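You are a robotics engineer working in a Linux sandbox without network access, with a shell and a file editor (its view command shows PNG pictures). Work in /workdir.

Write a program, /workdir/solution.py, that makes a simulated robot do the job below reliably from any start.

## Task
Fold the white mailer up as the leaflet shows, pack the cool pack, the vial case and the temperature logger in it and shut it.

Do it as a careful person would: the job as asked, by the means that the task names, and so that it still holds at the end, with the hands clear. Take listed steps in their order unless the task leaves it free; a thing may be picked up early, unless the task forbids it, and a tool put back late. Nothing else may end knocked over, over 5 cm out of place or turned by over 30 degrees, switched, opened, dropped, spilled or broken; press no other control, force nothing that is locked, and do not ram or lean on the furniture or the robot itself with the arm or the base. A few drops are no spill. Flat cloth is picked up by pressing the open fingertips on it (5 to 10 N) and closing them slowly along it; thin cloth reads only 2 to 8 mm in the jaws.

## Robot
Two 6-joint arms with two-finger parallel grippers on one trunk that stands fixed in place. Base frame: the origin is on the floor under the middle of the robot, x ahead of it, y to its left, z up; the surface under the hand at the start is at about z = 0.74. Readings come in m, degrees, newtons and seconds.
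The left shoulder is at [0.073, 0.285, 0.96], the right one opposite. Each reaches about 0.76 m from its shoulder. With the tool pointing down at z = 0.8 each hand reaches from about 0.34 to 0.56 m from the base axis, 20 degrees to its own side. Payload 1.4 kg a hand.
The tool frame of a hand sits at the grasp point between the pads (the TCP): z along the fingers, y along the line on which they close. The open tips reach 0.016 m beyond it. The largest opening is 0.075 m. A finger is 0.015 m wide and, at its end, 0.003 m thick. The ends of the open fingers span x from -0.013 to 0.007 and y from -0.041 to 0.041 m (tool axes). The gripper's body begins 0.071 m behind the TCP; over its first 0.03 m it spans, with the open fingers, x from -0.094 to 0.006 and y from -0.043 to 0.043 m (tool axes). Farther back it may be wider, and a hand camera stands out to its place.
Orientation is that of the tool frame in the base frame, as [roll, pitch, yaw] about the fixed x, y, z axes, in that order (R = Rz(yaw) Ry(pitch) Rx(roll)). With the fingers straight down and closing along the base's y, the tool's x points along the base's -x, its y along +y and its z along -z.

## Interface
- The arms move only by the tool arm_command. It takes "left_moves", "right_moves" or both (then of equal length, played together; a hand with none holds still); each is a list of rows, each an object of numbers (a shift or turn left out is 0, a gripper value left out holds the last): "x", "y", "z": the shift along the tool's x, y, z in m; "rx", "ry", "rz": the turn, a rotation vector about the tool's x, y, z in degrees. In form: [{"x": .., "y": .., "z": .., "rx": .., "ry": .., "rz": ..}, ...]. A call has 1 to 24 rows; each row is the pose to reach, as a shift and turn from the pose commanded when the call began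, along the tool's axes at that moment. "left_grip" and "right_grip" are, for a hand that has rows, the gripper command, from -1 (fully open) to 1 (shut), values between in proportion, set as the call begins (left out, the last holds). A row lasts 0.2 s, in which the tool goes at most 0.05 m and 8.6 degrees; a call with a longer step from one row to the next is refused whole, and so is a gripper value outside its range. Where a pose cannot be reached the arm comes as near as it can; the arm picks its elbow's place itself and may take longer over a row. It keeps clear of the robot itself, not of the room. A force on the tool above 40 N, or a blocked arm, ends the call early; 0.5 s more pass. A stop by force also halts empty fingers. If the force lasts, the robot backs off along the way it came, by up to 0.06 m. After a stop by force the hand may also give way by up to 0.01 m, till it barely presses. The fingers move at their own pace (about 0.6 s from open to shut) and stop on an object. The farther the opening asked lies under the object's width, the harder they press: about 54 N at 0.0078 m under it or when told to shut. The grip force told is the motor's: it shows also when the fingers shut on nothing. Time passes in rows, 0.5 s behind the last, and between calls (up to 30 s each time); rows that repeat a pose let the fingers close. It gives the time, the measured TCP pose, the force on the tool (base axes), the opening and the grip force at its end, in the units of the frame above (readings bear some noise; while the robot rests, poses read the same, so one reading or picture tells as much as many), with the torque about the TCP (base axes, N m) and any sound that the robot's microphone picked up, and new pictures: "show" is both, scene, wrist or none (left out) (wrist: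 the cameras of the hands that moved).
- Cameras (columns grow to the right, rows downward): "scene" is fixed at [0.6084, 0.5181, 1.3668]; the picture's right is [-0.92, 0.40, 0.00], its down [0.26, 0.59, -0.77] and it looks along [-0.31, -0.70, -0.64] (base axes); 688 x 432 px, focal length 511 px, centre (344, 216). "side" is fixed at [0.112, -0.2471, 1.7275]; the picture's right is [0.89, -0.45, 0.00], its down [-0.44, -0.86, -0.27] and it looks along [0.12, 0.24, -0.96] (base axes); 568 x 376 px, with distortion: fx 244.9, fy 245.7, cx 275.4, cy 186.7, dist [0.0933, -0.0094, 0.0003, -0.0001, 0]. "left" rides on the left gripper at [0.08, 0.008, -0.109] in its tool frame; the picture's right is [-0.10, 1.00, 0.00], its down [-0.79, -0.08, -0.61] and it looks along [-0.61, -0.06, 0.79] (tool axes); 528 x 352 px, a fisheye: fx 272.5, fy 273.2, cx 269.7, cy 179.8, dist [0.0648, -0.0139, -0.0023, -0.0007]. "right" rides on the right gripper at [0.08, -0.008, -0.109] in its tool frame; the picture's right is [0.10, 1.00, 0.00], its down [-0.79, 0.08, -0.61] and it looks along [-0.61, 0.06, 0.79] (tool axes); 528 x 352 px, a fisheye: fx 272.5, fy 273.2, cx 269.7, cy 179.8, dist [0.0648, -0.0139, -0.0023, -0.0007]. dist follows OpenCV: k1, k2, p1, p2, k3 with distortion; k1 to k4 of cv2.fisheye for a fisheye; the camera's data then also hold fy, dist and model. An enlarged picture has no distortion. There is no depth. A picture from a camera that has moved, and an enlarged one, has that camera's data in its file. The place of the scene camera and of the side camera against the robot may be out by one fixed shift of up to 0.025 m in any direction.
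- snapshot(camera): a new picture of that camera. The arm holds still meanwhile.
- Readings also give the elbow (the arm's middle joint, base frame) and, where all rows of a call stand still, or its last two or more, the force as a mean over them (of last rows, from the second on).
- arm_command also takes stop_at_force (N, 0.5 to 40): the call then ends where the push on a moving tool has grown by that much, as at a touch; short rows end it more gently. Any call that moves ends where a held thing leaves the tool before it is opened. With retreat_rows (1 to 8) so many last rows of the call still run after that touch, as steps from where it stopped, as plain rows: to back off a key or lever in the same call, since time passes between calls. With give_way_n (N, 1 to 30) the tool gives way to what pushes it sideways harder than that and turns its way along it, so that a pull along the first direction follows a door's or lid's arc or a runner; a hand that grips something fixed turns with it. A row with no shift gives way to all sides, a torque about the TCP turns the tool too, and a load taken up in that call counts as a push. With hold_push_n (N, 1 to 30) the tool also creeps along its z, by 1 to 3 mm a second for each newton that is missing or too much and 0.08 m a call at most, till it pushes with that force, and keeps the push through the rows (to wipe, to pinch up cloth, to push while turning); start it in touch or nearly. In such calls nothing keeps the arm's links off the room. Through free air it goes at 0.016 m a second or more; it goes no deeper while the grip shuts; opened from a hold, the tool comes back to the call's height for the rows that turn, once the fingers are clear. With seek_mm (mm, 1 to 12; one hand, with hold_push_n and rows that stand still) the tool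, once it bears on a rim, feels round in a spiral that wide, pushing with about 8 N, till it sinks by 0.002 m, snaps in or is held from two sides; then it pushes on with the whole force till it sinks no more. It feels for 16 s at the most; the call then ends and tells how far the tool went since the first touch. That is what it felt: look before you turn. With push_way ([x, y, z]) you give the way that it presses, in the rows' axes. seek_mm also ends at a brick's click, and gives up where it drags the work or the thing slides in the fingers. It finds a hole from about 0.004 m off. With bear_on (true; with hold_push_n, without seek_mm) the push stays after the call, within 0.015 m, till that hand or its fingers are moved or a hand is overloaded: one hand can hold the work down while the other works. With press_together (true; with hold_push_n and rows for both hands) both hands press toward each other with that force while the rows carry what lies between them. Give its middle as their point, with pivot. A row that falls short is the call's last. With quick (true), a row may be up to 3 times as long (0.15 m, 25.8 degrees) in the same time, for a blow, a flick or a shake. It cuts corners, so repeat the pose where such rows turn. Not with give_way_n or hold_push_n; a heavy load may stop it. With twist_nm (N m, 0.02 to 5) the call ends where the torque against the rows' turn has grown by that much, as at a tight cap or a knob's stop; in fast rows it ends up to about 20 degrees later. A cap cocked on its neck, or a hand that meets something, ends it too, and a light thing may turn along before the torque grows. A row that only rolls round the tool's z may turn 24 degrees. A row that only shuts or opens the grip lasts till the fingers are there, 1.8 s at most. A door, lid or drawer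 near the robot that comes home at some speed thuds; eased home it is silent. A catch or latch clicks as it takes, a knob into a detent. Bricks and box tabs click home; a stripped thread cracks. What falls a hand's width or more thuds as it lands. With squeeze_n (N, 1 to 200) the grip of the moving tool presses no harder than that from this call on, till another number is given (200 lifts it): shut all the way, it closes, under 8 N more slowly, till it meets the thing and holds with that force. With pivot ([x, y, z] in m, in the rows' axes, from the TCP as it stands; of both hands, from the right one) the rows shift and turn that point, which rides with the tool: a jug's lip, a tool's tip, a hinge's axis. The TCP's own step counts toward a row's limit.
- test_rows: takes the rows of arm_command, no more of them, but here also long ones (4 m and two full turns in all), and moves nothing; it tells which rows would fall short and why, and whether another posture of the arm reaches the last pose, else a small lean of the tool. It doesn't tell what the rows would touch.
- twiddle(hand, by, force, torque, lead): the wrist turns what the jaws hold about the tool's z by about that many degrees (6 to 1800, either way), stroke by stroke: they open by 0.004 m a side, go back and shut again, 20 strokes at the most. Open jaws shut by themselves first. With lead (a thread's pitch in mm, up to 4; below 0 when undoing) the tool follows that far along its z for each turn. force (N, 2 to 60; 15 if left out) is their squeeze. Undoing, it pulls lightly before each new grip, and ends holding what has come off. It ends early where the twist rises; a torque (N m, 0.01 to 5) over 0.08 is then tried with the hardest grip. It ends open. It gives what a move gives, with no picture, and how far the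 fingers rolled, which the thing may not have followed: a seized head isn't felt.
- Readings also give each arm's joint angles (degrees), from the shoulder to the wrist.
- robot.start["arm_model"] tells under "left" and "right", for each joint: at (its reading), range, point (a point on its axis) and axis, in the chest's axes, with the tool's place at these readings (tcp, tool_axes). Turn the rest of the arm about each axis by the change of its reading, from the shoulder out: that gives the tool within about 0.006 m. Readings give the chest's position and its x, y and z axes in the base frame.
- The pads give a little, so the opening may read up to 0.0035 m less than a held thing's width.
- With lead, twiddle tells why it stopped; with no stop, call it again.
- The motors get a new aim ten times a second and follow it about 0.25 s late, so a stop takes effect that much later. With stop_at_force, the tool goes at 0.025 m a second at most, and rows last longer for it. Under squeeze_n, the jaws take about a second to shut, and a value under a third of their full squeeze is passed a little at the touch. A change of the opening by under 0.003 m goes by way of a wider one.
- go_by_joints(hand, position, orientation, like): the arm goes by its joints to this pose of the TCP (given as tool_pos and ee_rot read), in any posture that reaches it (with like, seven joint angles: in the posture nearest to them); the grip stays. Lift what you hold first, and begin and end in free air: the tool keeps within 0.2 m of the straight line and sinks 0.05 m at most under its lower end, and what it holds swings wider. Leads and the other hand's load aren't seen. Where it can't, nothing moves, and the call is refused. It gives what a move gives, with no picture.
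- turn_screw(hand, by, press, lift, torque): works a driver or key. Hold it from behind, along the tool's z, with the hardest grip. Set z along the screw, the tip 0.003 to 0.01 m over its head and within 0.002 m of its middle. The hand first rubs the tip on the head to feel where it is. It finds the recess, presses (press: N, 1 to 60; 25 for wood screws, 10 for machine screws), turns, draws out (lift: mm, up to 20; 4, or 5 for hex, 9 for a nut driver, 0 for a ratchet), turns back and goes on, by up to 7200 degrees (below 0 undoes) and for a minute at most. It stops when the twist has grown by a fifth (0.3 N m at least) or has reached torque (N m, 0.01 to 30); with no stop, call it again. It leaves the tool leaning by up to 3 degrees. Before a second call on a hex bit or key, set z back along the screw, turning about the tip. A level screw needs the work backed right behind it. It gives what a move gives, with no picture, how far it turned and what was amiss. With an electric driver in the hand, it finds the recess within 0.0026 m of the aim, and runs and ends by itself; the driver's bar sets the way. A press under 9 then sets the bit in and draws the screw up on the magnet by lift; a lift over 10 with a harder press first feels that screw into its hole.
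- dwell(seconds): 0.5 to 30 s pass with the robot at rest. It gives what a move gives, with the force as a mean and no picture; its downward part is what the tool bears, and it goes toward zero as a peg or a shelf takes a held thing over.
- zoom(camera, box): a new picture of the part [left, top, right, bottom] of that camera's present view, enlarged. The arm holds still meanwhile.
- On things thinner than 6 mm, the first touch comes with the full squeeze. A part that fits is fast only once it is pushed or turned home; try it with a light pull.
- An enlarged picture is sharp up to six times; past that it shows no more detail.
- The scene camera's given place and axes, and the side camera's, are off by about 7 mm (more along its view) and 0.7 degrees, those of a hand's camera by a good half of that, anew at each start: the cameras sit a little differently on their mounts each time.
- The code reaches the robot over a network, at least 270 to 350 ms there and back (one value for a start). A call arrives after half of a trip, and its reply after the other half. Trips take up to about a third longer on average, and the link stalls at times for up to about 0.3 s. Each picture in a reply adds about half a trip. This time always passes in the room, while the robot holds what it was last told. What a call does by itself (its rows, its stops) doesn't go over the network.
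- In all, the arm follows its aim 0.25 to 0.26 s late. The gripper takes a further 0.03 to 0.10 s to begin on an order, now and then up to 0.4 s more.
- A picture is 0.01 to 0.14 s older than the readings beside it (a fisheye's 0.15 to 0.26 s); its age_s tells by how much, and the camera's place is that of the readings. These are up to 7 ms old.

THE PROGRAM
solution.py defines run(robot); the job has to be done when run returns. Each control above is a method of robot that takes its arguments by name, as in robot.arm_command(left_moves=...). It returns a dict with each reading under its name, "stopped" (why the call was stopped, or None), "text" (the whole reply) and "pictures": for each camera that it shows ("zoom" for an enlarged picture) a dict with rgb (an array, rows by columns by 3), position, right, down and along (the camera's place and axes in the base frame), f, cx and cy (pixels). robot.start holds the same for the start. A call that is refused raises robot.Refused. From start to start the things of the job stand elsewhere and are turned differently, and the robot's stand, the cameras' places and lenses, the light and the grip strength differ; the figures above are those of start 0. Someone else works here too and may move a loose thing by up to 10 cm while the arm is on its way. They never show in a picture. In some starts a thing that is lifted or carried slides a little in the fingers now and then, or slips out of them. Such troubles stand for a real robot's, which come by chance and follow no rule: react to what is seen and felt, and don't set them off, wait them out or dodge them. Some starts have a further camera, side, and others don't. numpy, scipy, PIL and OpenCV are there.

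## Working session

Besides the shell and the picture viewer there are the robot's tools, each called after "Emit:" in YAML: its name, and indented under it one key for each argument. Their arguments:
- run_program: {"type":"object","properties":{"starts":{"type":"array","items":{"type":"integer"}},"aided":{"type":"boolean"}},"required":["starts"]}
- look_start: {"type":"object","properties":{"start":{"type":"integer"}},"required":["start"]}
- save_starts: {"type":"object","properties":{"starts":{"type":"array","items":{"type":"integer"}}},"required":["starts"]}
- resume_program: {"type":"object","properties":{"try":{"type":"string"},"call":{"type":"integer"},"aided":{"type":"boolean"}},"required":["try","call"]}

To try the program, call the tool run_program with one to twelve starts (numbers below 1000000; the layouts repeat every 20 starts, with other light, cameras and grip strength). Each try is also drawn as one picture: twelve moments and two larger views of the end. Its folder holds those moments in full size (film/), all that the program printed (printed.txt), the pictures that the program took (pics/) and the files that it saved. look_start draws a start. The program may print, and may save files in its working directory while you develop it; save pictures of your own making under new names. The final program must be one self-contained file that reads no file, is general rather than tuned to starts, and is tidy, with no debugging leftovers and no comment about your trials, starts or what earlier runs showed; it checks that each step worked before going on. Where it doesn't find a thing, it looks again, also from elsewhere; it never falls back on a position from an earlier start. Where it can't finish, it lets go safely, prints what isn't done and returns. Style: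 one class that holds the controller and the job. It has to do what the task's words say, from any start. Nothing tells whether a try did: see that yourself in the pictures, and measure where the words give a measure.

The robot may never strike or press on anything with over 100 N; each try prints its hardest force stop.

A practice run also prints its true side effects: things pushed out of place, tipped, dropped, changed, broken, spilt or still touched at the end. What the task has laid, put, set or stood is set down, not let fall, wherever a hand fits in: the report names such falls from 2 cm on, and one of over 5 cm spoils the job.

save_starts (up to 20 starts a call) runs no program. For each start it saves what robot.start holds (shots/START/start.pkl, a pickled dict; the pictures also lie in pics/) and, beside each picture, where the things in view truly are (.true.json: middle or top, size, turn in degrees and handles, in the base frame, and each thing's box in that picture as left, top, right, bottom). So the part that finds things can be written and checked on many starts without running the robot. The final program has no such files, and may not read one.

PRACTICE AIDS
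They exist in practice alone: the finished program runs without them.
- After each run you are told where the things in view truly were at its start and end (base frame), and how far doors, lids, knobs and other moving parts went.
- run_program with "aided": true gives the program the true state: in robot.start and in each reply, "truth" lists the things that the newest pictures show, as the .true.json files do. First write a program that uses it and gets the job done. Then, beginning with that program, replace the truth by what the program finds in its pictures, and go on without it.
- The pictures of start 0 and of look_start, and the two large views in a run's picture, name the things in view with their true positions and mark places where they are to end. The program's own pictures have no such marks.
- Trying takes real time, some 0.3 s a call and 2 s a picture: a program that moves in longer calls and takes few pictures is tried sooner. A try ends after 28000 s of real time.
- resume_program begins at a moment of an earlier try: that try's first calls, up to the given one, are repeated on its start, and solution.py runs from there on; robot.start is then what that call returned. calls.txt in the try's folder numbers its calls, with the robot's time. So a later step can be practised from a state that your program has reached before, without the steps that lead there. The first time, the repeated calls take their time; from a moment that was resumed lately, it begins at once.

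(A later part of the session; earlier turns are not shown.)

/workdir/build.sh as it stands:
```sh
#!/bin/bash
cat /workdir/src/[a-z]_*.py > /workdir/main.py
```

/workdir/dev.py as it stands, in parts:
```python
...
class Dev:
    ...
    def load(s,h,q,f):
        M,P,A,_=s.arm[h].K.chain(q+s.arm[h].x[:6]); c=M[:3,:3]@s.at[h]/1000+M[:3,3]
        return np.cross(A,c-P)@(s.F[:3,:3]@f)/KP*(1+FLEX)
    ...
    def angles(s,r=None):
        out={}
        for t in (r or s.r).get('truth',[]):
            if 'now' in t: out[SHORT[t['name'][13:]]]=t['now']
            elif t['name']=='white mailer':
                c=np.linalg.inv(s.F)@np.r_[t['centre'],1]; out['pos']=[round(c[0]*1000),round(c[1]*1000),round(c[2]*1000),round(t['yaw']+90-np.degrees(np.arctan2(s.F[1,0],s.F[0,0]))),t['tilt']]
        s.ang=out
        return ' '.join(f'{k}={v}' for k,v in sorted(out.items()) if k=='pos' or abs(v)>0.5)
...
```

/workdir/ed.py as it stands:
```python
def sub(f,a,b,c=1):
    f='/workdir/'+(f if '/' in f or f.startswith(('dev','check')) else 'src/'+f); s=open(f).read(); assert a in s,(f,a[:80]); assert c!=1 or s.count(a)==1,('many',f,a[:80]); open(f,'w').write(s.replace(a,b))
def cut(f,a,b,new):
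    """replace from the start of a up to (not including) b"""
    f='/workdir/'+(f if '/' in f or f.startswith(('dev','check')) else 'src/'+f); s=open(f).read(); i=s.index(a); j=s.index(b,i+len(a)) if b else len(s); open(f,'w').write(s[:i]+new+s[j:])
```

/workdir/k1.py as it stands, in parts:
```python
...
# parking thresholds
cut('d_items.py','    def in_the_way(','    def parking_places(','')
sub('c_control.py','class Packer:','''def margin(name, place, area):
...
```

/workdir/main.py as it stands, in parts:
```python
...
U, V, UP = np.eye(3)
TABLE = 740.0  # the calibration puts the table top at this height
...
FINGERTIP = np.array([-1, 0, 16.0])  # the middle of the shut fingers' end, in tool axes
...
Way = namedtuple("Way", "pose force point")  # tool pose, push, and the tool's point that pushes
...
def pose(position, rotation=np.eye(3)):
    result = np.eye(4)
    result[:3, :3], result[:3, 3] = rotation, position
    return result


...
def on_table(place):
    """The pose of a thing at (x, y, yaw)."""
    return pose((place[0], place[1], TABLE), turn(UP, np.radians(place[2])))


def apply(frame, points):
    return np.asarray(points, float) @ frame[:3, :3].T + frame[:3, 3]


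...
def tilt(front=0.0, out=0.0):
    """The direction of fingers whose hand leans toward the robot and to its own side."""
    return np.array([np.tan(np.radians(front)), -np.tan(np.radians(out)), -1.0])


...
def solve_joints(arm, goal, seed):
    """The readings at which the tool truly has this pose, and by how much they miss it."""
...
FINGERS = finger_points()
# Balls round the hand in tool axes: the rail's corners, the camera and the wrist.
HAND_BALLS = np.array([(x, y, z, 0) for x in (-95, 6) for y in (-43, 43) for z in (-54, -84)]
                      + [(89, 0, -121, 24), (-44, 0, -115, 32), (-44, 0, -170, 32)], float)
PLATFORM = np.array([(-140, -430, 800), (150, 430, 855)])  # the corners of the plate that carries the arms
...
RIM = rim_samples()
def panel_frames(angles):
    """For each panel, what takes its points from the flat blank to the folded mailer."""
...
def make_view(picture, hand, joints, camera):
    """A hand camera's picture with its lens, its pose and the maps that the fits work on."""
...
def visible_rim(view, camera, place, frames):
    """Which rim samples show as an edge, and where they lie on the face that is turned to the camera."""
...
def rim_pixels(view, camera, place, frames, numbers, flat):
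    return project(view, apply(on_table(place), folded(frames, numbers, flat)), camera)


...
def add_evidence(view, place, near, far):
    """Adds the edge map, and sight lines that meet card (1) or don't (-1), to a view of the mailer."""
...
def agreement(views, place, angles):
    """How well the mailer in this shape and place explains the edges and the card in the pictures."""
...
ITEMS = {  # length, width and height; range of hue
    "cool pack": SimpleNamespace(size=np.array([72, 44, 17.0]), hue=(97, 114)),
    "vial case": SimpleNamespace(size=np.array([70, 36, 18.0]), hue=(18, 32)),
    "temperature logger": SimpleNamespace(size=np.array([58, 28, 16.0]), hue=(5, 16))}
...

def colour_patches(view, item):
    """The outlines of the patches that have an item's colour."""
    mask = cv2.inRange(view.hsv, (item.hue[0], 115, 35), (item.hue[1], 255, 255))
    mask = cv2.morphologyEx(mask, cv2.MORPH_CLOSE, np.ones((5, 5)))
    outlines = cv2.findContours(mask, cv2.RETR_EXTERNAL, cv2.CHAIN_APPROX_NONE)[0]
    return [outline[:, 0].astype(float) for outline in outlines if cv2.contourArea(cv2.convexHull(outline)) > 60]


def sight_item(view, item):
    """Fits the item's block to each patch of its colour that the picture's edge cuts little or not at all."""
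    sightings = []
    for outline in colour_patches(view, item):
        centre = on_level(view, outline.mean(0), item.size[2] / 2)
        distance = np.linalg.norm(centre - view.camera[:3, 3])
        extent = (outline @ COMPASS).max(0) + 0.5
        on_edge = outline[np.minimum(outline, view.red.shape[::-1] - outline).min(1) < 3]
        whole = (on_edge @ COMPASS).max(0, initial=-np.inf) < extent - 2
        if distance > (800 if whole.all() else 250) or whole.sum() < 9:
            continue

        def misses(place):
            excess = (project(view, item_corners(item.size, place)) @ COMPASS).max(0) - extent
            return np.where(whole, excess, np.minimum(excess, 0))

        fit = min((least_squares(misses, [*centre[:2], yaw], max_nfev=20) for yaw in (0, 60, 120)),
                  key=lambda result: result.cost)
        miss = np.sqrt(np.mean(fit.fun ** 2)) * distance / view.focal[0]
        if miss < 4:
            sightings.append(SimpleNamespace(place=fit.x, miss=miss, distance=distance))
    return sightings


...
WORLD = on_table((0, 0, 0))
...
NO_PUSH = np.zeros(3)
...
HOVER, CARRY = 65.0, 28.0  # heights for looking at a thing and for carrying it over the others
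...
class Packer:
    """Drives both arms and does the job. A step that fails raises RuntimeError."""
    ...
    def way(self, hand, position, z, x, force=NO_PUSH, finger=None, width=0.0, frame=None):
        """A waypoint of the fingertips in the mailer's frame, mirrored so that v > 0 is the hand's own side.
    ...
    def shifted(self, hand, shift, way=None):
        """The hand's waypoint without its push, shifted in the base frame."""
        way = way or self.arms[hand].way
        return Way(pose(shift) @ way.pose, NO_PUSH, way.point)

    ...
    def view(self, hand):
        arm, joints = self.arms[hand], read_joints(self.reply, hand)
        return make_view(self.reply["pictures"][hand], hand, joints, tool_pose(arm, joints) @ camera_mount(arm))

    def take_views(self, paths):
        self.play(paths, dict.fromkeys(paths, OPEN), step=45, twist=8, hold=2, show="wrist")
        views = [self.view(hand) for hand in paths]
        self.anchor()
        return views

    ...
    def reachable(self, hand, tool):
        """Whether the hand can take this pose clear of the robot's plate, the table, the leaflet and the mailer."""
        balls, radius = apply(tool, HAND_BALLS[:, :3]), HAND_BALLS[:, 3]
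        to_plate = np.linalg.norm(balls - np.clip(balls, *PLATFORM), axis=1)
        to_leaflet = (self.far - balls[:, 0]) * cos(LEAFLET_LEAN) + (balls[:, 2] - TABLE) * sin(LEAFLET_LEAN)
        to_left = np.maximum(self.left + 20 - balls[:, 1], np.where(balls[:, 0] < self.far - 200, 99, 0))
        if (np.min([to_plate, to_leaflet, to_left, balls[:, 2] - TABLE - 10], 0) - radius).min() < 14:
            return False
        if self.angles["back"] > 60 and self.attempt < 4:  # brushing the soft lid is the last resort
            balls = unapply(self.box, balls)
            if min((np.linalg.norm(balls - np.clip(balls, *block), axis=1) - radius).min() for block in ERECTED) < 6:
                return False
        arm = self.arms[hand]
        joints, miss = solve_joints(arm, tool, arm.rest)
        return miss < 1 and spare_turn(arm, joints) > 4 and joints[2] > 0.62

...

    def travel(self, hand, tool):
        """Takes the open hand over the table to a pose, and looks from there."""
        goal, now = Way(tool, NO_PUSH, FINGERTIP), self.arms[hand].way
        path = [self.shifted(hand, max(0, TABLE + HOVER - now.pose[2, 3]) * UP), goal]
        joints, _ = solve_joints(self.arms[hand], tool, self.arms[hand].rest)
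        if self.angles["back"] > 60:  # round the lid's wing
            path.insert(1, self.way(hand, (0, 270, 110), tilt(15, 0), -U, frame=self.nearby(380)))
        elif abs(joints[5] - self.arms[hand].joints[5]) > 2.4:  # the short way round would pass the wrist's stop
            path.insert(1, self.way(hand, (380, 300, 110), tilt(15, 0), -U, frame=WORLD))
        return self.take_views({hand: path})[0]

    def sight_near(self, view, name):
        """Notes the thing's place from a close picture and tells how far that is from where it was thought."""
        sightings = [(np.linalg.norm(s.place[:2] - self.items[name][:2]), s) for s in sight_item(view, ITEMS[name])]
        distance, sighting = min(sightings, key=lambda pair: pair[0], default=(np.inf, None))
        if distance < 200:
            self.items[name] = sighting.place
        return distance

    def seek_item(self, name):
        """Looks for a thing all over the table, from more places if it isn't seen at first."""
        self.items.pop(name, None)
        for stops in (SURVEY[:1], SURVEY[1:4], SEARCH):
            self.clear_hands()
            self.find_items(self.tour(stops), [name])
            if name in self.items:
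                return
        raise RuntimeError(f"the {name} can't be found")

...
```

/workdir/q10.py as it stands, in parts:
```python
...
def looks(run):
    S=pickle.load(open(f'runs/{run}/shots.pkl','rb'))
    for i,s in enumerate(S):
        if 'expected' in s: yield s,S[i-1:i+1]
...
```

```bash
cd /workdir && cat q10.py; sed -n 150,258p src/b_vision.py; grep -h "look \[" runs/063_start{7,8,15,38,2,4,19,25}/log.txt | grep "lid=\(8[0-9]\|9[0-9]\|.*/9\)" | cut -c1-200
```

```text
# replay fit_state on logged looks
import sys,pickle,time,numpy as np
import main; from main import *
from devwrap import AB
np.set_printoptions(precision=1,suppress=True,linewidth=200)
def looks(run):
    S=pickle.load(open(f'runs/{run}/shots.pkl','rb'))
    for i,s in enumerate(S):
        if 'expected' in s: yield s,S[i-1:i+1]
def replay(run,sel=None,near=165,far=550):
    for s,pair in looks(run):
        if sel and s['n'] not in sel: continue
        p=Packer.__new__(Packer); p.place=s['place'].copy(); p.angles=dict(s['angles']); p.near=near; p.far=far
        views=[make_view(x['picture'],x['hand'],x['joints'],x['camera']) for x in pair]
        t=time.time(); f=p.fit_state(views,s['expected']); M=s['gauge']@on_table(s['tplace']); tp=np.r_[M[:2,3],np.degrees(np.arctan2(M[1,0],M[0,0]))]
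        bad=[f"{AB[n]}={f.angles[n]:.0f}/{s['tang'].get(n,0):.0f}{'' if n in s['fresh'] else '?'}" for n in HINGES if abs(f.angles[n]-s['tang'].get(n,0))>3]
        print(run,s['n'],f.place-tp,f'sh {f.share:.2f} {time.time()-t:.0f}s',*bad,[AB.get(n,n) for n in f.amiss],flush=True)
        yield s,views,f
if __name__=='__main__':
    for r in replay(sys.argv[1],eval(sys.argv[2]) if len(sys.argv)>2 else None,290,730): pass
    def unpack(x):
        bent = {**angles, **dict(zip(free, x[3:]))}
        cameras = [view.camera @ small_pose(six * np.repeat([1, np.pi / 180], 3))
                   for view, six in zip(views, x[3 + len(free):].reshape(-1, 6))]
        return bent, panel_frames(bent), cameras

    def misses(x):
        _, frames, cameras = unpack(x)
        return np.concatenate([
            np.sum((rim_pixels(view, camera, x[:3], frames, RIM.panel, rim.flat) - rim.pixel) * rim.normal, 1)
            for view, camera, rim in zip(views, cameras, rims)])

    x = first.copy()
    for reach in reaches:
        _, frames, cameras = unpack(x)
        rims = [measure_rim(view, camera, x[:3], frames, reach) for view, camera in zip(views, cameras)]
        shown = np.concatenate([rim.shown for rim in rims])
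        trust = shown * np.concatenate([(rim.drop > 0.04) * np.where(RIM.cut, 1, 0.3) for rim in rims])
        miss = misses(x)
        jacobian = np.stack([(misses(x + 0.01 * step) - miss) / 0.01 for step in np.eye(len(x))], 1)
        step = np.zeros(len(x))
        for _ in range(5):
            weight = trust / (1 + ((miss + jacobian @ step) / (0.25 * reach)) ** 2) ** 2
            information = (jacobian.T * weight) @ jacobian + np.diag(scale ** -2.0)
            step = -np.linalg.solve(information, (jacobian.T * weight) @ miss + (x - first) / scale ** 2)
        x += step
    met = (trust > 0) & (np.abs(miss + jacobian @ step) < 1)
    shown, met = (np.bincount(np.tile(RIM.panel, len(views)), mask, len(PANELS)) for mask in (shown, met))
    bent, _, cameras = unpack(x)
    return SimpleNamespace(place=x[:3], angles=bent, cameras=cameras, covariance=np.linalg.inv(information),
                           met=met.sum(), share=met.sum() / max(shown.sum(), 1),
                           amiss=[name for name, k, n in zip(PANELS, met, shown) if k < 0.45 * n - 2])


def edge_map(view):
    """For each pixel and each of twelve directions, how much speaks for an edge that runs that way."""
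    logs = np.log(view.rgb)
    slopes = [np.stack([cv2.Sobel(channel, cv2.CV_32F, *order, scale=1 / 8) for order in ((1, 0), (0, 1))], -1)
              for channel in (logs[..., 0] / 0.035, (logs[..., 1] - logs[..., 0]) / 0.016)]
    maps = []
    for angle in range(0, 180, 15):
        line = np.zeros((7, 7), np.float32)
        columns, rows = np.round(3 + np.outer(ray(angle), np.linspace(-3, 3, 13))).astype(int)
        np.add.at(line, (rows, columns), 1 / 13)
        along, across = (np.hypot(*(cv2.filter2D(slope @ ray(a).astype(np.float32), -1, line) for slope in slopes))
                         for a in (angle, angle + 90))
        strength = np.maximum(across - 2 * along, 0) ** 2
        maps.append((cv2.GaussianBlur(strength / (1 + strength), (0, 0), 0.7) - 0.2) * view.usable)
    return np.stack(maps, -1)


def add_evidence(view, place, near, far):
    """Adds the edge map, and sight lines that meet card (1) or don't (-1), to a view of the mailer."""
    pixels = grid(*(np.arange(4, size, 7) for size in view.red.shape[::-1]))
    eye, lines = view.camera[:3, 3], sight_lines(view, pixels) @ view.camera[:3, :3].T
    x, y, _ = on_level(view, pixels, 0).T
    labels = view.card[pixels[:, 1], pixels[:, 0]]
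    labels = np.where((x > near + 10) & (x < far - 10) & (np.abs(y - place[1]) < 300), labels, np.minimum(labels, 0))
    close = np.linalg.norm(np.cross(lines, apply(on_table(place), (40, 0, 40)) - eye), axis=1) < 280
    kept = close & (np.abs(labels) > 0.3)
    view.edges, view.probes, view.labels = edge_map(view), eye + 100 * lines[kept], labels[kept]


def agreement(views, place, angles):
    """How well the mailer in this shape and place explains the edges and the card in the pictures."""
    frames, box, total = panel_frames(angles), on_table(place), 0
    for view in views:
        shown, flat = visible_rim(view, view.camera, place, frames)
        here, along = (rim_pixels(view, view.camera, place, frames, RIM.panel[shown], (flat + step)[shown])
                       for step in (0, 5 * np.cross(RIM.normal, UP)))
        run = along - here
        directions = np.round(np.degrees(np.arctan2(run[:, 1], run[:, 0])) / 15).astype(int) % 12
        columns, rows = np.clip(np.round(here), 0, np.array(view.red.shape[::-1]) - 1).astype(int).T
        covered = np.isfinite(first_hit(frames, unapply(box, view.camera[:3, 3]), unapply(box, view.probes)))
        total += view.edges[rows, columns, directions] @ np.linalg.norm(run, axis=1) + 2 * covered @ view.labels
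    return total


SCANS = {"back": (-3, 130, 1.6), "lid": (-36, 94, 2), "front": (-3, 130, 3), "tuck": (-20, 110, 4),
         "wall": (-3, 100, 2), "inner": (-4, 130, 3), "ear": (-60, 130, 4), "wing": (-30, 130, 4)}


def scan_hinges(views, place, angles, names):
    """Turns each of these hinges through its range, and leaves it where the pictures agree best."""
    for kind, span in SCANS.items():
        for name in (name for name in HINGES if name in names and name.endswith(kind)):
            trials = [angles] + [{**angles, name: angle} for angle in np.arange(*span)]
            angles = max(trials, key=lambda trial: agreement(views, place, trial) + 8 * (trial is angles))
    return angles


def fit_shape(views, place, angles, changed, fixed):
    """The mailer's place and shape from a guess in which the changed hinges may be far out and others are fixed."""
    place, _ = search_mailer(views, place, angles, *((120, 27) if len(views) <= 2 else (240, 63)))
    doubtful = set(changed)
    for _ in range(3):
        place = fit_mailer(views, place, angles, 10, {}, (1, 0.25), (6, 4, 3)).place
        before, angles = angles, scan_hinges(views, place, angles, doubtful - fixed)
        spread = {name: (4 if name in doubtful else 1.5) for name in HINGES if name not in fixed}
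        fit = fit_mailer(views, place, angles, 10, spread, (1, 0.25), (6, 4, 3, 2))
        place, angles = fit.place, fit.angles
        jumped = {name for name in HINGES if abs(angles[name] - before[name]) > 10}
        if not jumped and (doubtful | fixed).issuperset(fit.amiss):
            break
        doubtful |= {*fit.amiss, *(PANELS[name].parent for name in fit.amiss)}
        if jumped:
            place, _ = search_mailer(views, place, angles, 40, 9)
    fit.score = agreement(views, place, angles)
    return fit
  look [403.  -48.6   2.8] err [-0.9  0.2  0.1] sh 0.71 2s F=88 B=86 lid=-2 Lfe=90 Lbe=90 Lo=89 Lt=86/81 Li=94/98 Rfe=86 Rbe=82 Rw=12 Ri=15 amiss ['Lo']
  look [407.6 -42.8   3.1] err [-1.1  0.7 -0.1] sh 0.61 4s F=88 B=86 lid=-2 Lfe=90 Lbe=90 Lo=89 Lt=86/82 Li=94/98 Rfe=90 Rbe=90 Rw=12 Ro=88 Rt=86/82 Ri=94/98 amiss ['Lbe', 'Lo', 'Rfe', 'Rbe', 'Ri']
  look [397.3 -41.6   0.6] err [-1.3  0.1 -0.2] sh 0.61 2s F=88 B=86 lid=-2 Lfe=90 Lbe=90 Lo=89 Lt=86/82 Li=94/98 Rfe=90 Rbe=90 Rw=12 Ro=88 Rt=86/82 Ri=94/98 amiss ['B', 'Lbe', 'Lo', 'Rbe']
  look [397.7 -40.6   0.6] err [-1.   1.1 -0.1] sh 0.59 3s F=88 B=86 lid=-2 Lfe=90 Lbe=90 Lo=89 Lt=86/82 Li=94/98 Rfe=90 Rbe=90 Rw=12 Ro=89 Rt=86/82 Ri=94/98 amiss ['B', 'Lbe', 'Lo', 'Rbe', 'Ro']
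  look [397.5 -42.4   0.5] err [-1.2 -0.8 -0.2] sh 0.59 2s F=88 B=86 lid=-2 Lfe=90 Lbe=90 Lo=89 Lt=86/82 Li=94/98 Rfe=90 Rbe=90 Rw=13 Ro=89 Rt=86/82 Ri=94/98 amiss ['B', 'Lo', 'Ro']
  look [397.4 -42.2   0.5] err [-1.3 -0.5 -0.2] sh 0.56 2s F=88 B=85 lid=-2 Lfe=90 Lbe=90 Lo=89 Lt=86/82 Li=94/98 Rfe=90 Rbe=90 Rw=13 Ro=88 Rt=86/82 Ri=94/98 amiss ['F', 'B', 'Lo', 'Rfe', 'Ro']
  look [396.1 -44.3   0.9] err [-1.9  0.  -0.1] sh 0.55 13s F=88 B=89 lid=-2 Lfe=90 Lbe=90 Lw=82 Lo=89 Lt=86/82 Li=94/98 Rfe=90 Rbe=90 Rw=13 Ro=88 Rt=86/83 Ri=94/97 amiss ['B', 'lid', 'Lo', 'Rfe', 'Rb
  look [400.5 -44.7   0.1] err [-1.2 -0.4 -0. ] sh 0.59 6s F=88 B=89 lid=-3 Lfe=90 Lbe=90 Lw=101 Lo=90 Lt=86/82 Li=94/98 Rfe=90 Rbe=90 Rw=12 Ro=88 Rt=86/83 Ri=94/97 amiss ['lid', 'Lo', 'Rbe']
  look [404.9 -40.8   2.2] err [-0.5 -0.2 -0.1] sh 0.52 37s F=88 B=88 lid=-2 Lfe=90 Lbe=90 Lw=87 Lo=90 Lt=86/81 Li=94/98 Rfe=90 Rbe=90 Rw=92 Ro=89 Rt=86/83 Ri=94 amiss ['B', 'lid', 'Lo', 'Rbe', 'Rw']
  look [405.1 -40.6   2.4] err [-0.6  0.  -0.2] sh 0.57 24s F=87 B=84 lid=-3 tuck=50 Lfe=90 Lbe=90 Lw=86 Lo=91 Lt=86/81 Li=94/98 Rfe=90 Rbe=90 Rw=92 Ro=89 Rt=86/83 Ri=94 amiss ['base', 'B', 'lid', 'Rb
  look [400.1 -40.9   0.9] err [-0.6 -0.3  0.1] sh 0.49 11s F=86 B=93 lid=90 tuck=86 Lfe=90 Lbe=90 Lw=122/89 Lo=90 Lt=86/95 Li=94/85 Rfe=90 Rbe=90 Rw=122/93 Ro=94/90 Rt=86/83 Ri=94 amiss ['B', 'Lfe', 
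  look [403.4 -49.9   0.1] err [-0.  -0.5  0.2] sh 0.43 9s F=89 B=93 lid=41/91? tuck=-0/88? Lfe=90 Lbe=90 Lw=1/89 Lo=91 Lt=86/78 Li=94/101 Rfe=90 Rbe=90 Rw=1/89 Ro=90 Rt=86/80 Ri=94/99 amiss ['base', 
  look [403.8 -50.2   0.1] err [ 0.3 -0.8  0.2] sh 0.55 24s F=89 B=93 lid=89 tuck=86 Lfe=90 Lbe=90 Lw=110/89 Lo=89 Lt=86/78 Li=94/101 Rfe=90 Rbe=90 Rw=118/89 Ro=92 Rt=86/80 Ri=94/99 amiss ['B', 'Lfe',
  look [399.4   0.2   2.8] err [-0.3  0.1  0.2] sh 0.58 11s F=89 B=89 lid=96/91? tuck=81/88? Lfe=90 Lbe=90 Lw=87 Lo=90 Lt=86 Li=94 Rfe=90 Rbe=90 Rw=85/89 Ro=91 Rt=86/80 Ri=94/99 amiss ['lid', 'Lfe', '
  look [402.7 -42.4   1.7] err [-1.5 -1.   0.1] sh 0.46 12s F=88 B=91 lid=45/91? tuck=-0/88? Lfe=90 Lbe=90 Lw=-1/89 Lo=88 Lt=86/78 Li=94/101 Rfe=90 Rbe=90 Rw=1/92 Ro=89 Rt=86/79 Ri=94/100 amiss ['lid'
  look [402.8 -42.3   1.8] err [-1.4 -0.9  0.2] sh 0.44 8s F=88 B=89 lid=45/93? tuck=4/86? Lfe=90 Lbe=90 Lw=1/89 Lo=89 Lt=86/92 Li=94/87 Rfe=90 Rbe=90 Rw=5/92 Ro=88 Rt=86/79 Ri=94/100 amiss ['B', 'lid
  look [404.5 -41.8   1.9] err [ 0.3 -0.4  0.3] sh 0.58 29s F=87 B=91 lid=92 tuck=84 Lfe=90 Lbe=90 Lw=123/89 Lo=90 Lt=86/92 Li=94/87 Rfe=90 Rbe=90 Rw=110/92 Ro=90 Rt=86/79 Ri=94/100 amiss ['base', 'B'
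  look [395.5 -39.8   0.7] err [-1.2  0.4  0. ] sh 0.72 2s F=90 B=82 lid=-3 Lfe=90 Lbe=90 Lo=89 Lt=86/80 Li=94/99 Rfe=87 Rbe=88 Rw=12 Ri=15 amiss ['Lo']
  look [398.  -35.9   0.7] err [-0.7  0.6  0. ] sh 0.68 2s F=89 B=84 lid=-3 Lfe=90 Lbe=90 Lo=90 Lt=86/80 Li=94/99 Rfe=90 Rbe=90 Rw=11 Ro=89 Rt=86/80 Ri=94/100 amiss ['B', 'Rfe', 'Rbe']
  look [398.3 -35.1   0.7] err [-0.3  1.4  0. ] sh 0.65 1s F=89 B=84 lid=-4 Lfe=90 Lbe=90 Lo=90 Lt=86/80 Li=94/99 Rfe=90 Rbe=90 Rw=11 Ro=89 Rt=86/80 Ri=94/100 amiss ['base', 'Lfe', 'Rfe', 'Rbe']
  look [397.8 -36.3   0.6] err [-0.8  0.2 -0.1] sh 0.68 2s F=90 B=84 lid=-4 Lfe=90 Lbe=90 Lo=89 Lt=86/80 Li=94/99 Rfe=90 Rbe=90 Rw=10 Ro=89 Rt=86/80 Ri=94/100 amiss ['B', 'Lbe', 'Rbe']
  look [399.  -35.8   0.6] err [ 0.4  0.7 -0.1] sh 0.62 2s F=89 B=84 lid=-4 Lfe=90 Lbe=90 Lo=90 Lt=86/80 Li=94/99 Rfe=90 Rbe=90 Rw=10 Ro=89 Rt=86/80 Ri=94/100 amiss ['base', 'B', 'Lo', 'Rfe', 'Rbe']
  look [398.5 -36.1   0.6] err [-0.1  0.4 -0.1] sh 0.65 2s F=89 B=84 lid=-4 Lfe=90 Lbe=90 Lo=90 Lt=86/80 Li=94/99 Rfe=90 Rbe=90 Rw=10 Ro=89 Rt=86/80 Ri=94/100 amiss ['base', 'B', 'Rbe']
  look [403.  -36.1  -1.3] err [-0.4  1.7  0.2] sh 0.56 21s F=89 B=89 lid=-4 Lfe=90 Lbe=90 Lw=87 Lo=90 Lt=86/80 Li=94/99 Rfe=90 Rbe=90 Rw=96 Ro=89 Rt=86/79 Ri=94/100 amiss ['B', 'lid', 'Rfe', 'Rbe', '
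  look [404.1 -35.8  -0.9] err [ 0.2 -0.4  0.2] sh 0.54 12s F=89 B=91 lid=90 tuck=108/88? Lfe=90 Lbe=90 Lw=87 Lo=90 Lt=86/80 Li=94/99 Rfe=90 Rbe=90 Rw=96 Ro=94/90 Rt=86/79 Ri=94/100 amiss ['B', 'Lo', 
  look [403.4   4.1  -1.1] err [-0.8 -0.3 -0.1] sh 0.59 12s F=89 B=92 lid=90 tuck=86 Lfe=90 Lbe=90 Lw=122/89 Lo=89 Lt=86/89 Li=94/91 Rfe=90 Rbe=90 Rw=122/89 Ro=90 Rt=86/80 Ri=94/100 amiss ['B', 'Lw', 
  look [402.6   3.6   2.2] err [ 0.8  0.5 -0.1] sh 0.51 21s F=88 B=85 lid=-3/0? tuck=50 Lfe=90 Lbe=90 Lw=86 Lo=92/90 Lt=86/80 Li=94/100 Rfe=90 Rbe=90 Rw=96/93 Ro=90 Rt=86/81 Ri=94/98 amiss ['base', 'B
  look [402.2   2.2   2.3] err [ 0.4 -0.9  0. ] sh 0.51 36s F=88 B=89 lid=93 tuck=83/88? Lfe=90 Lbe=90 Lw=86/89 Lo=90 Lt=86/80 Li=94/100 Rfe=90 Rbe=90 Rw=96/92 Ro=92 Rt=86/81 Ri=94/98 amiss ['lid', 'L
  look [401.9  -2.1   1.4] err [-0.3  0.1 -0.1] sh 0.54 28s F=89 B=90 lid=96/91? tuck=82/88? Lfe=90 Lbe=90 Lw=122/89 Lo=90 Lt=86/95 Li=94/84 Rfe=90 Rbe=90 Rw=77/95 Ro=92 Rt=86/82 Ri=94/98 amiss ['lid'
```

```bash
cd /workdir && cat > g4.py <<'E'
import sys,pickle,numpy as np,cv2
from main import *
from q10 import looks
run=sys.argv[1]; n=int(sys.argv[2]); ims=[]
for s,pair in looks(run):
    if s['n']!=n: continue
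    f=s['fit']; p=Packer.__new__(Packer)
    views=[make_view(x['picture'],x['hand'],x['joints'],x['camera']) for x in pair]
    for v in views: add_evidence(v,s['place'],200,650)
    shut={**f.angles,'back':90,'lid':91,'tuck':88,'left wing':89,'right wing':89}
    print(s['angles']['lid'],s['angles']['tuck'],s['expected'],f.score,agreement(views,f.place,shut))
    for ang in (f.angles,shut):
        row=[]
        for v,x in zip(views,pair):
            im=x['picture']['rgb'][...,::-1].copy(); fr=panel_frames(ang)
            shown,flat=visible_rim(v,v.camera,f.place,fr)
            for q in rim_pixels(v,v.camera,f.place,fr,RIM.panel[shown],flat[shown]): cv2.circle(im,tuple(int(a) for a in q),1,(0,0,255),-1)
            row.append(im)
        ims.append(np.hstack(row))
cv2.imwrite('v/a.jpg',np.vstack(ims))
E
python g4.py 063_start38 497
```

```text
-1.7145124202123352 48.8724987085064 {'lid': 90, 'tuck': 88} 2207.7123592702665 2194.0853837145232
```

View /workdir/v/a.jpg

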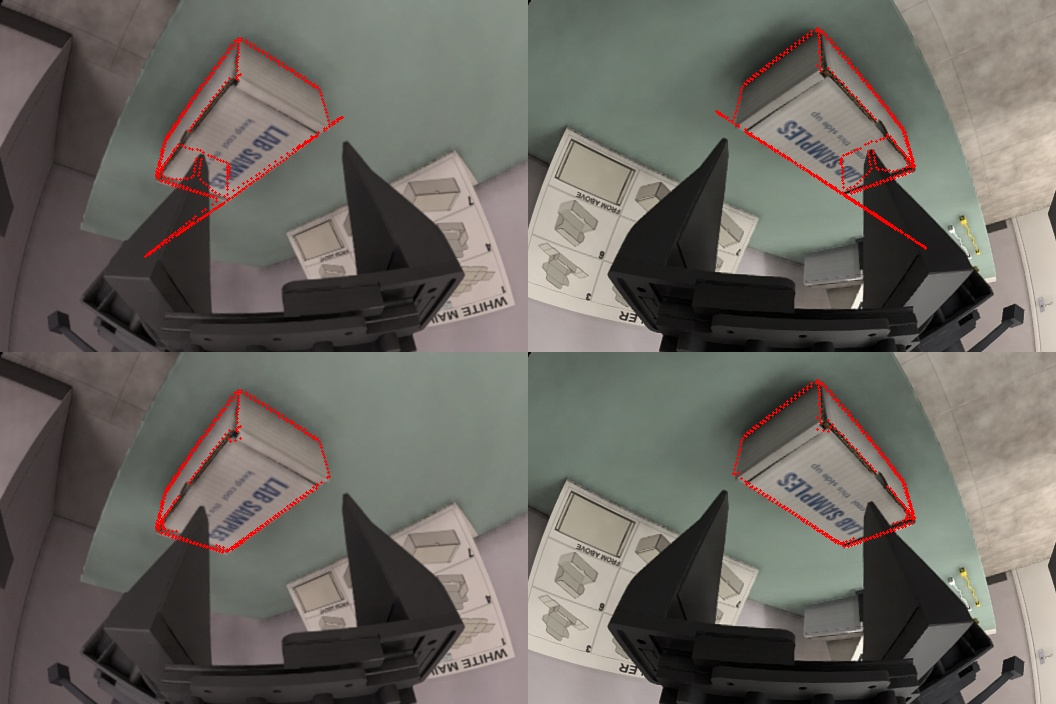

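```bash
cd /workdir && grep -n "force on the tool" -B7 -A3 runs/063_start15/log.txt | cut -c1-190 | head -16; echo; sed -n '/ lock_sides t/,/ pack_all t/p' runs/063_start8/log.txt | grep -v "^==" | cut -c1-140 | grep -v "^[0-9]* \(set_down\|release\|pack\|pick\)"| head -60
```

```text
382-320 hold:1375 l [-11.8  72.4 108.5] e[-1.8  2.4  0.5] w40 |  
383-321 hold:1376 l [-10.6  68.9  44. ] e[-0.6 -1.1  3. ] w40 |  
384-322 hold:1377 l [-10.8  84.   42.3] e[-0.8 -1.2  1.3] w9 g27 |  dp[ 0.4 -1.8 -0.2]
385-323 hold:1378 l [-11.3  82.3  40.9] e[-1.3 -2.9 -0.1] F[  0.   0. -14.] w9 g28 |  dp[ 0.4 -1.8 -0.2]
386-324 raise_side:1555 (l e[-1.1 -2.6 -0.1] f[ 0.   0.8 12.4]) r [ -1.9 237.9  62.3] e[-1.9  1.   1.5] |  dp[ 0.4 -1.8 -0.2]
387-325 raise_side:1556 r [ -3.6 230.4   9.8] e[-3.6 -0.7  2.1] |  dp[ 0.3 -1.7 -0.3]
388-326 raise_side:1556 r [ -3.8 230.3   7.2] e[-3.8 -0.7  1.2] |  dp[ 0.3 -1.7 -0.3]
389:327 raise_side:1557 (l e[ 4.3 -4.2  3.7] f[0.1 0.3 0.4]) r [ -3.3 219.4   8.6] e[-3.3 12.3  2.6] | Ri=15 dp[ 1.9 -2.5 -0.1] stopped in row 2 (right hand): the force on the tool passed it
390:  clear_hands stopped in row 2 (right hand): the force on the tool passed its limit at 40 N (the readings are from after the stop); the commanded pose is now the measured one
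391-328 try_to:1243 l [-12.3  89.   41.2] e[-2.3  0.8 -0.8] w29 |  dp[ 0.9 -2.5 -0.1]
392-329 try_to:1243 r [ -1.6 216.3  13.2] e[ 0.4 -3.8  6.4] w20 | Ro=2 dp[ 1.3  2.1 -0.3]
393-330 try_to:1243 l [-28.9  99.6 111.4] e[-3.8  3.3 -6.5] w29 |  dp[ 1.3  2.3 -0.3]

324 slide:1301 l [ -7.8  88.6 117.3] e[ 0.2 -0.4  2.3] r [ -7.7  88.3 116.6] e[ 0.3 -0.7  1.6] |  
325 slide:1302 l [-9.1 88.7 79.4] e[-1.1 -0.3  2.4] r [-6.9 89.3 78.8] e[1.1 0.3 1.8] |  
326 slide:1303 l [-10.8  91.   64.2] e[-2.8  2.  -0.8] F[ 0.  0. -7.] r [-8.5 89.2 65. ] e[-0.5  0.2  0. ] F[ 0. -0. -7.] |  
327 slide:1310 l [-23.   90.4  63.4] e[-0.4  2.8 -1.6] F[-3.5 -0.3 -7. ] r [-22.3  92.7  62.7] e[-1.3  2.4 -2.3] F[-3.5  0.4 -7. ] |  dp[-8.
328 slide:1312 l [-21.9  92.4 104.7] e[ 1.1  2.  -3.7] r [-21.5  94.7 103.8] e[ 0.8  2.  -3.9] |  dp[-7.7 -0.2  0.7]
329 look:1043 l [-44.  115.5 146.9] e[-0.1  1.6 -2.3] w75 r [-44.9 115.3 147.5] e[-1.   1.4 -1.8] w75 |  dp[6.1 1.  0.2]
  look [401.3 -48.7   0.2] err [ 0.2  0.3 -0. ] sh 0.64 2s F=89 B=85 Lfe=90 Lbe=90 Lo=90 Lt=86/79 Li=94/100 Rfe=90 Rbe=90 Rw=11 Ro=89 Rt=86/
331 travel:1113 l [114.8 376.3  73.1] e[-1.8  0.4  1.9] w75 |  
  item cool pack [536.8 328.3   3.4] err [ 1.9  1.6 -0.2]
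344 look:1043 l [-42.1 113.2 147.5] e[ 1.5 -0.8 -1.7] w75 r [-44.3 117.1 148.1] e[-0.1  3.3 -1.2] w75 |  
  look [401.  -48.1   0.2] err [-0.1  0.9 -0. ] sh 0.65 4s F=90 B=85 Lfe=90 Lbe=90 Lo=90 Lt=86/79 Li=94/100 Rfe=90 Rbe=90 Rw=11 Ro=89 Rt=86/
347 travel:1113 r [230.6 263.4  74.7] e[-2.2  0.3  2.3] w75 |  
  item vial case [ 661.7 -317.4  159.6] err [ 2.5 -0.1  1. ]
349 look:1043 l [-43.3 117.5 147.8] e[ 0.2  3.5 -1.4] w75 r [-42.7 115.2 148. ] e[ 1.5  1.5 -1.2] w75 | Rw=14 lid=-0 dp[-35.6  37.  -19.4]
  look [365.4 -12.  -19.5] err [ 0.  -0.9 -0.2] sh 0.56 4s F=89 B=85 Lfe=90 Lbe=90 Lo=90 Lt=86/79 Li=94/100 Rfe=90 Rbe=90 Rw=13 Ro=89 Rt=86/
350 slide:1301 l [ -7.4  87.6 116.4] e[ 0.6 -1.4  1.4] r [ -5.7  88.8 116.6] e[ 2.3 -0.2  1.6] |  
351 slide:1302 l [-7.9 89.  79.3] e[ 0.1 -0.   2.3] r [-6.  88.2 79.6] e[ 2.  -0.8  2.6] |  
352 slide:1303 l [-8.5 89.1 66.3] e[-0.5  0.1  1.3] F[ 0.  0. -7.] r [-21.3 109.4  50.2] e[-13.3  20.4 -14.8] F[ 0. -0. -7.] |  
353 slide:1310 l [ 2.1 50.6 66.8] e[-1.3 -4.7  1.8] F[ 1.1 -3.3 -7. ] r [ 63.6 141.8  45.6] e[  0.9  29.3 -19.4] F[ 3.3  1.1 -7. ] | Rw=10 d
354 slide:1312 l [  1.   51.6 108. ] e[-1.1  1.  -3.8] r [ 63.1 143.1  88. ] e[-0.5  1.2 -2.6] |  dp[  4.  -38.1   3.2]
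355 look:1043 l [-44.7 114.6 149.2] e[-0.8  0.7 -0.1] w75 r [-45.1 114.8 147. ] e[-1.2  1.  -2.2] w75 |  dp[-16.6  -4.2 -10. ]
  look [378.  -55.1  -9.9] err [-0.4 -0.9  0.1] sh 0.56 3s F=90 B=84 Lfe=90 Lbe=90 Lo=90 Lt=86/79 Li=94/100 Rfe=90 Rbe=90 Rw=11 Ro=90 Rt=86/
356 slide:1301 l [ -8.3  89.6 118.3] e[-0.3  0.6  3.3] r [ -6.6  87.9 117.1] e[ 1.4 -1.1  2.1] |  
357 slide:1302 l [-7.4 89.5 79.3] e[0.6 0.5 2.3] r [-6.9 90.1 78.4] e[1.1 1.1 1.4] |  
358 slide:1303 l [-8.2 90.  66.1] e[-0.2  1.   1.1] F[ 0.  0. -7.] r [-9.5 92.6 63. ] e[-1.5  3.6 -2. ] F[ 0. -0. -7.] |  
359 slide:1310 l [-43.8 130.6  26.9] e[-36.4  36.4 -38.1] F[ 0.4  3.  -7. ] r [31.1 89.3 60.2] e[ 7.8  8.2 -4.8] F[ 3.4 -0.9 -7. ] | Ri=99 d
360 slide:1312 l [-45.1 130.4  69.9] e[-1.3 -0.2 -2.1] r [ 31.1  90.1 100.8] e[ 0.   0.8 -4.4] |  dp[20.4  5.7  9.2]
361 look:1043 l [-44.6 115.  146.1] e[-0.7  1.1 -3.2] w75 r [-46.4 114.  146. ] e[-2.5  0.1 -3.2] w75 |  dp[ 3.4  0.7 -0.7]
  look [398.4 -49.5  -0.8] err [ 0.  -0.1 -0.1] sh 0.63 2s F=90 B=85 Lfe=90 Lbe=90 Lo=90 Lt=86/79 Li=94/100 Rfe=90 Rbe=90 Rw=10 Ro=90 Rt=86/
364 travel:1113 r [235.5 255.6  74.1] e[-3.2  1.6  1.8] w75 |  
  item vial case [ 662.9 -317.9  159.6] err [ 3.7 -0.7  1.1]
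369 park:1233 r [ 53.3 348.   30.1] e[-3.3 -1.7 -5.2] w36 g16 |  
374 park:1236 r [ 54.6 349.7  68.8] e[-2.  -0.  -3.5] w74 |  
  item vial case [ 444.2 -399.7  166.3] err [-1.3 -3.   0.7]
375 look:1043 l [-44.7 114.5 148.9] e[ 0.8  1.3 -0.3] w75 r [-42.7 115.9 148.2] e[-0.4  1.4 -1. ] w74 |  
  look [398.7 -49.4  -0.9] err [ 0.3 -0.  -0.1] sh 0.63 2s F=90 B=85 Lfe=90 Lbe=90 Lo=90 Lt=86/79 Li=94/100 Rfe=90 Rbe=90 Rw=9 Ro=89 Rt=86/8
377 travel:1113 r [ 27.8 344.3  73.4] e[-1.2 -0.3  2.2] w74 |  
  item vial case [ 447.  -399.4  -14.4] err [ 1.5 -2.7  0.1]
391 look:1043 l [-47.4 115.1 149.8] e[-1.8  1.9  0.5] w75 r [-43.3 115.1 145.9] e[-1.2  0.6 -3.3] w74 |  
  look [399.2 -49.9  -1. ] err [ 0.8 -0.6 -0.2] sh 0.62 2s F=89 B=85 Lfe=90 Lbe=90 Lo=90 Lt=86/79 Li=94/100 Rfe=90 Rbe=90 Rw=9 Ro=89 Rt=86/8
394 travel:1113 r [234.9 344.3  73.5] e[-1.2 -1.1  1.2] w74 |  
  item temperature logger [ 657.8 -410.1   65.8] err [ 4.3 -4.9  1.2]
399 park:1233 r [ 55.1 352.1  32.6] e[-1.6  2.9 -2.7] w57 g16 |  
404 park:1236 r [ 54.7 350.1  69.6] e[-2.   1.  -2.8] w75 |  
  item temperature logger [ 448.7 -402.7  164.8] err [-1.9 -7.   0.2]
405 look:1043 l [-47.6 116.4 148.9] e[-1.9  3.3 -0.4] w75 r [-41.4 116.4 149.3] e[0.6 1.8 0.1] w75 |  
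  look [398.4 -49.3  -0.8] err [ 0.   0.  -0.1] sh 0.62 1s F=90 B=85 Lfe=90 Lbe=90 Lo=90 Lt=86/79 Li=94/100 Rfe=90 Rbe=90 Rw=9 Ro=89 Rt=86/8
407 travel:1113 r [ 33.6 346.2  74.4] e[-0.  -0.8  3.1] w75 |  
  item temperature logger [ 452.  -398.   164.8] err [ 1.5 -2.3  0.3]
420 look:1043 l [-46.6 116.8 146.3] e[-1.1  3.5 -2.9] w75 r [-44.2 115.1 145.6] e[-2.   0.6 -3.6] w75 |  
  look [399.1 -50.1  -1. ] err [ 0.7 -0.8 -0.2] sh 0.62 2s F=89 B=85 Lfe=90 Lbe=90 Lo=90 Lt=86/79 Li=94/100 Rfe=90 Rbe=90 Rw=9 Ro=89 Rt=86/8
```

```bash
cd /workdir && cat ed.py && python - <<'E'
from ed import *
# hand model with open fingers
sub('a_base.py','''# Balls round the hand in tool axes: the rail's corners, the camera and the wrist.
HAND_BALLS = np.array([(x, y, z, 0) for x in (-95, 6) for y in (-43, 43) for z in (-54, -84)]
                      + [(89, 0, -121, 24), (-44, 0, -115, 32), (-44, 0, -170, 32)], float)''',
'''# Balls round the hand in tool axes: the open fingers' roots, the rail's corners, the camera and the wrist.
HAND_BALLS = np.array([(x, side * y, z, 0) for x in (-95, 6) for side in (-1, 1) for y, z in ((60, -54), (43, -84))]
                      + [(89, 0, -121, 24), (-44, 0, -115, 32), (-44, 0, -170, 32)], float)''')
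sub('d_items.py','''        to_plate = np.linalg.norm(balls - np.clip(balls, *PLATFORM), axis=1)
''','''        to_plate = np.linalg.norm(balls - np.clip(balls, *PLATFORM), axis=1) - 14
''')
# glare
sub('b_vision.py','''def colour_patches(view, item):
    """The outlines of the patches that have an item's colour."""
    mask = cv2.inRange(view.hsv, (item.hue[0], 115, 35), (item.hue[1], 255, 255))''','''def colour_patches(view, item, saturation=115):
    """The outlines of the patches that have an item's colour."""
    mask = cv2.inRange(view.hsv, (item.hue[0], saturation, 35), (item.hue[1], 255, 255))''')
sub('b_vision.py','''def sight_item(view, item):''','''def sight_item(view, item, saturation=115):''')
sub('b_vision.py','''    for outline in colour_patches(view, item):
        centre''','''    for outline in colour_patches(view, item, saturation):
        centre''')
cut('d_items.py','    def travel(self, hand, tool):','    def seek_item(','''    def travel(self, hand, tool):
        """Takes the open hand over the table to a pose, and looks from there."""
        goal, now = Way(tool, NO_PUSH, FINGERTIP), self.arms[hand].way
        path = [self.shifted(hand, max(0, TABLE + HOVER - now.pose[2, 3]) * UP), goal]
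        joints, _ = solve_joints(self.arms[hand], tool, self.arms[hand].rest)
        if self.angles["back"] > 60:
            path.insert(1, self.beside_lid(hand))
        elif abs(joints[5] - self.arms[hand].joints[5]) > 2.4:  # the short way round would pass the wrist's stop
            path.insert(1, self.way(hand, (380, 300, 110), tilt(15, 0), -U, frame=WORLD))
        return self.take_views({hand: path})[0]

    def sight_near(self, view, name):
        """Notes the thing's place from a close picture and tells how far that is from where it was thought."""
        before = self.items[name]
        sightings = [(np.linalg.norm(s.place[:2] - before[:2]), s) for saturation in (115, 80, 45)  # glare pales it
                     for s in sight_item(view, ITEMS[name], saturation) if saturation > 100 or s.distance < 250]
        distance, seen = min(sightings, key=lambda pair: pair[0] + 10 * pair[1].miss, default=(np.inf, None))
        if distance < 200:
            self.items[name] = np.array([*seen.place[:2], before[2] + (seen.place[2] - before[2] + 90) % 180 - 90])
        return distance

''')
E
./build.sh; cat > /tmp/b.py <<'E'
import sys; sys.path.insert(0,'/workdir')
import pickle,glob,numpy as np
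from main import *
np.set_printoptions(precision=1,suppress=True,linewidth=200)
E=[]
for f in sorted(glob.glob('/workdir/runs/06[13]*/shots.pkl')):
    for s in pickle.load(open(f,'rb')):
        if not s['who'].startswith(('travel','park')): continue
        v=make_view(s['picture'],s['hand'],s['joints'],s['camera'])
        P={n:(s['gauge']@on_table(t[:3])) for n,t in s['titems'].items()}
        tipp=s['camera'][:3,3]; n=min(P,key=lambda n:np.linalg.norm(P[n][:2,3]-apply(s['camera'],(0,30,150))[:2]))
        t=np.r_[P[n][:2,3],np.degrees(np.arctan2(P[n][1,0],P[n][0,0]))]
        row=[]
        for sat in (115,80,45):
            S=[x for x in sight_item(v,ITEMS[n],sat) if np.linalg.norm(x.place[:2]-t[:2])<200 and (sat>100 or x.distance<250)]
            row.append([(round(np.linalg.norm(x.place[:2]-t[:2])),round((x.place[2]-t[2]+90)%180-90),round(x.miss,1)) for x in S])
        allS=[a for r in row for a in r]
        best=min(allS,key=lambda a:a[2],default=None)
        E.append((row[0][0][0] if row[0] else np.nan,best[0] if best else np.nan))
        if not row[0] or best is None or best[0]>7 or abs(best[1])>4 or any(len(r)>1 for r in row): print(f.split('/')[3],s['n'],n,*row)
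E=np.array(E); print(len(E),np.nanmean(E,0),np.isnan(E).sum(0))
E
python /tmp/b.py 2>&1 | sed 's/np.float64//g' | tail -40
```

```text
def sub(f,a,b,c=1):
    f='/workdir/'+(f if '/' in f or f.startswith(('dev','check')) else 'src/'+f); s=open(f).read(); assert a in s,(f,a[:80]); assert c!=1 or s.count(a)==1,('many',f,a[:80]); open(f,'w').write(s.replace(a,b))
def cut(f,a,b,new):
    """replace from the start of a up to (not including) b"""
    f='/workdir/'+(f if '/' in f or f.startswith(('dev','check')) else 'src/'+f); s=open(f).read(); i=s.index(a); j=s.index(b,i+len(a)) if b else len(s); open(f,'w').write(s[:i]+new+s[j:])
061_start11 27 temperature logger [] [(2, 0, (1.6))] [(2, 0, (1.2))]
061_start18 19 temperature logger [(10, 0, (1.1))] [(9, 0, (0.8))] [(9, 0, (0.7))]
061_start18 317 cool pack [(18, 1, (0.3))] [(17, 2, (0.8))] [(16, 3, (1.6))]
061_start5 25 vial case [] [(1, 0, (1.5))] [(1, 0, (1.1))]
061_start7 16 temperature logger [] [(2, 0, (1.7))] [(2, 0, (1.1))]
061_start8 426 vial case [(8, 1, (0.9))] [(8, 1, (0.6))] [(8, 1, (0.4))]
063_start14 362 cool pack [] [(4, 1, (1.3))] [(4, 1, (0.9))]
063_start14 370 cool pack [] [(4, 1, (1.3))] [(4, 1, (0.8))]
063_start14 378 cool pack [] [(4, 1, (1.4))] [(4, 1, (0.9))]
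063_start14 386 cool pack [] [(3, 1, (1.3))] [(3, 1, (0.9))]
063_start14 394 cool pack [] [(3, 1, (1.4))] [(3, 1, (0.9))]
063_start2 9 vial case [(19, 0, (1.7))] [(19, 0, (1.2))] [(20, 1, (0.9))]
063_start38 19 temperature logger [(9, 0, (1.2))] [(9, 0, (0.9))] [(8, 0, (0.7))]
063_start38 342 cool pack [(11, 0, (0.6))] [(11, 1, (0.5))] [(10, 2, (1.0))]
250 [3.7 3.4] [8 0]
```

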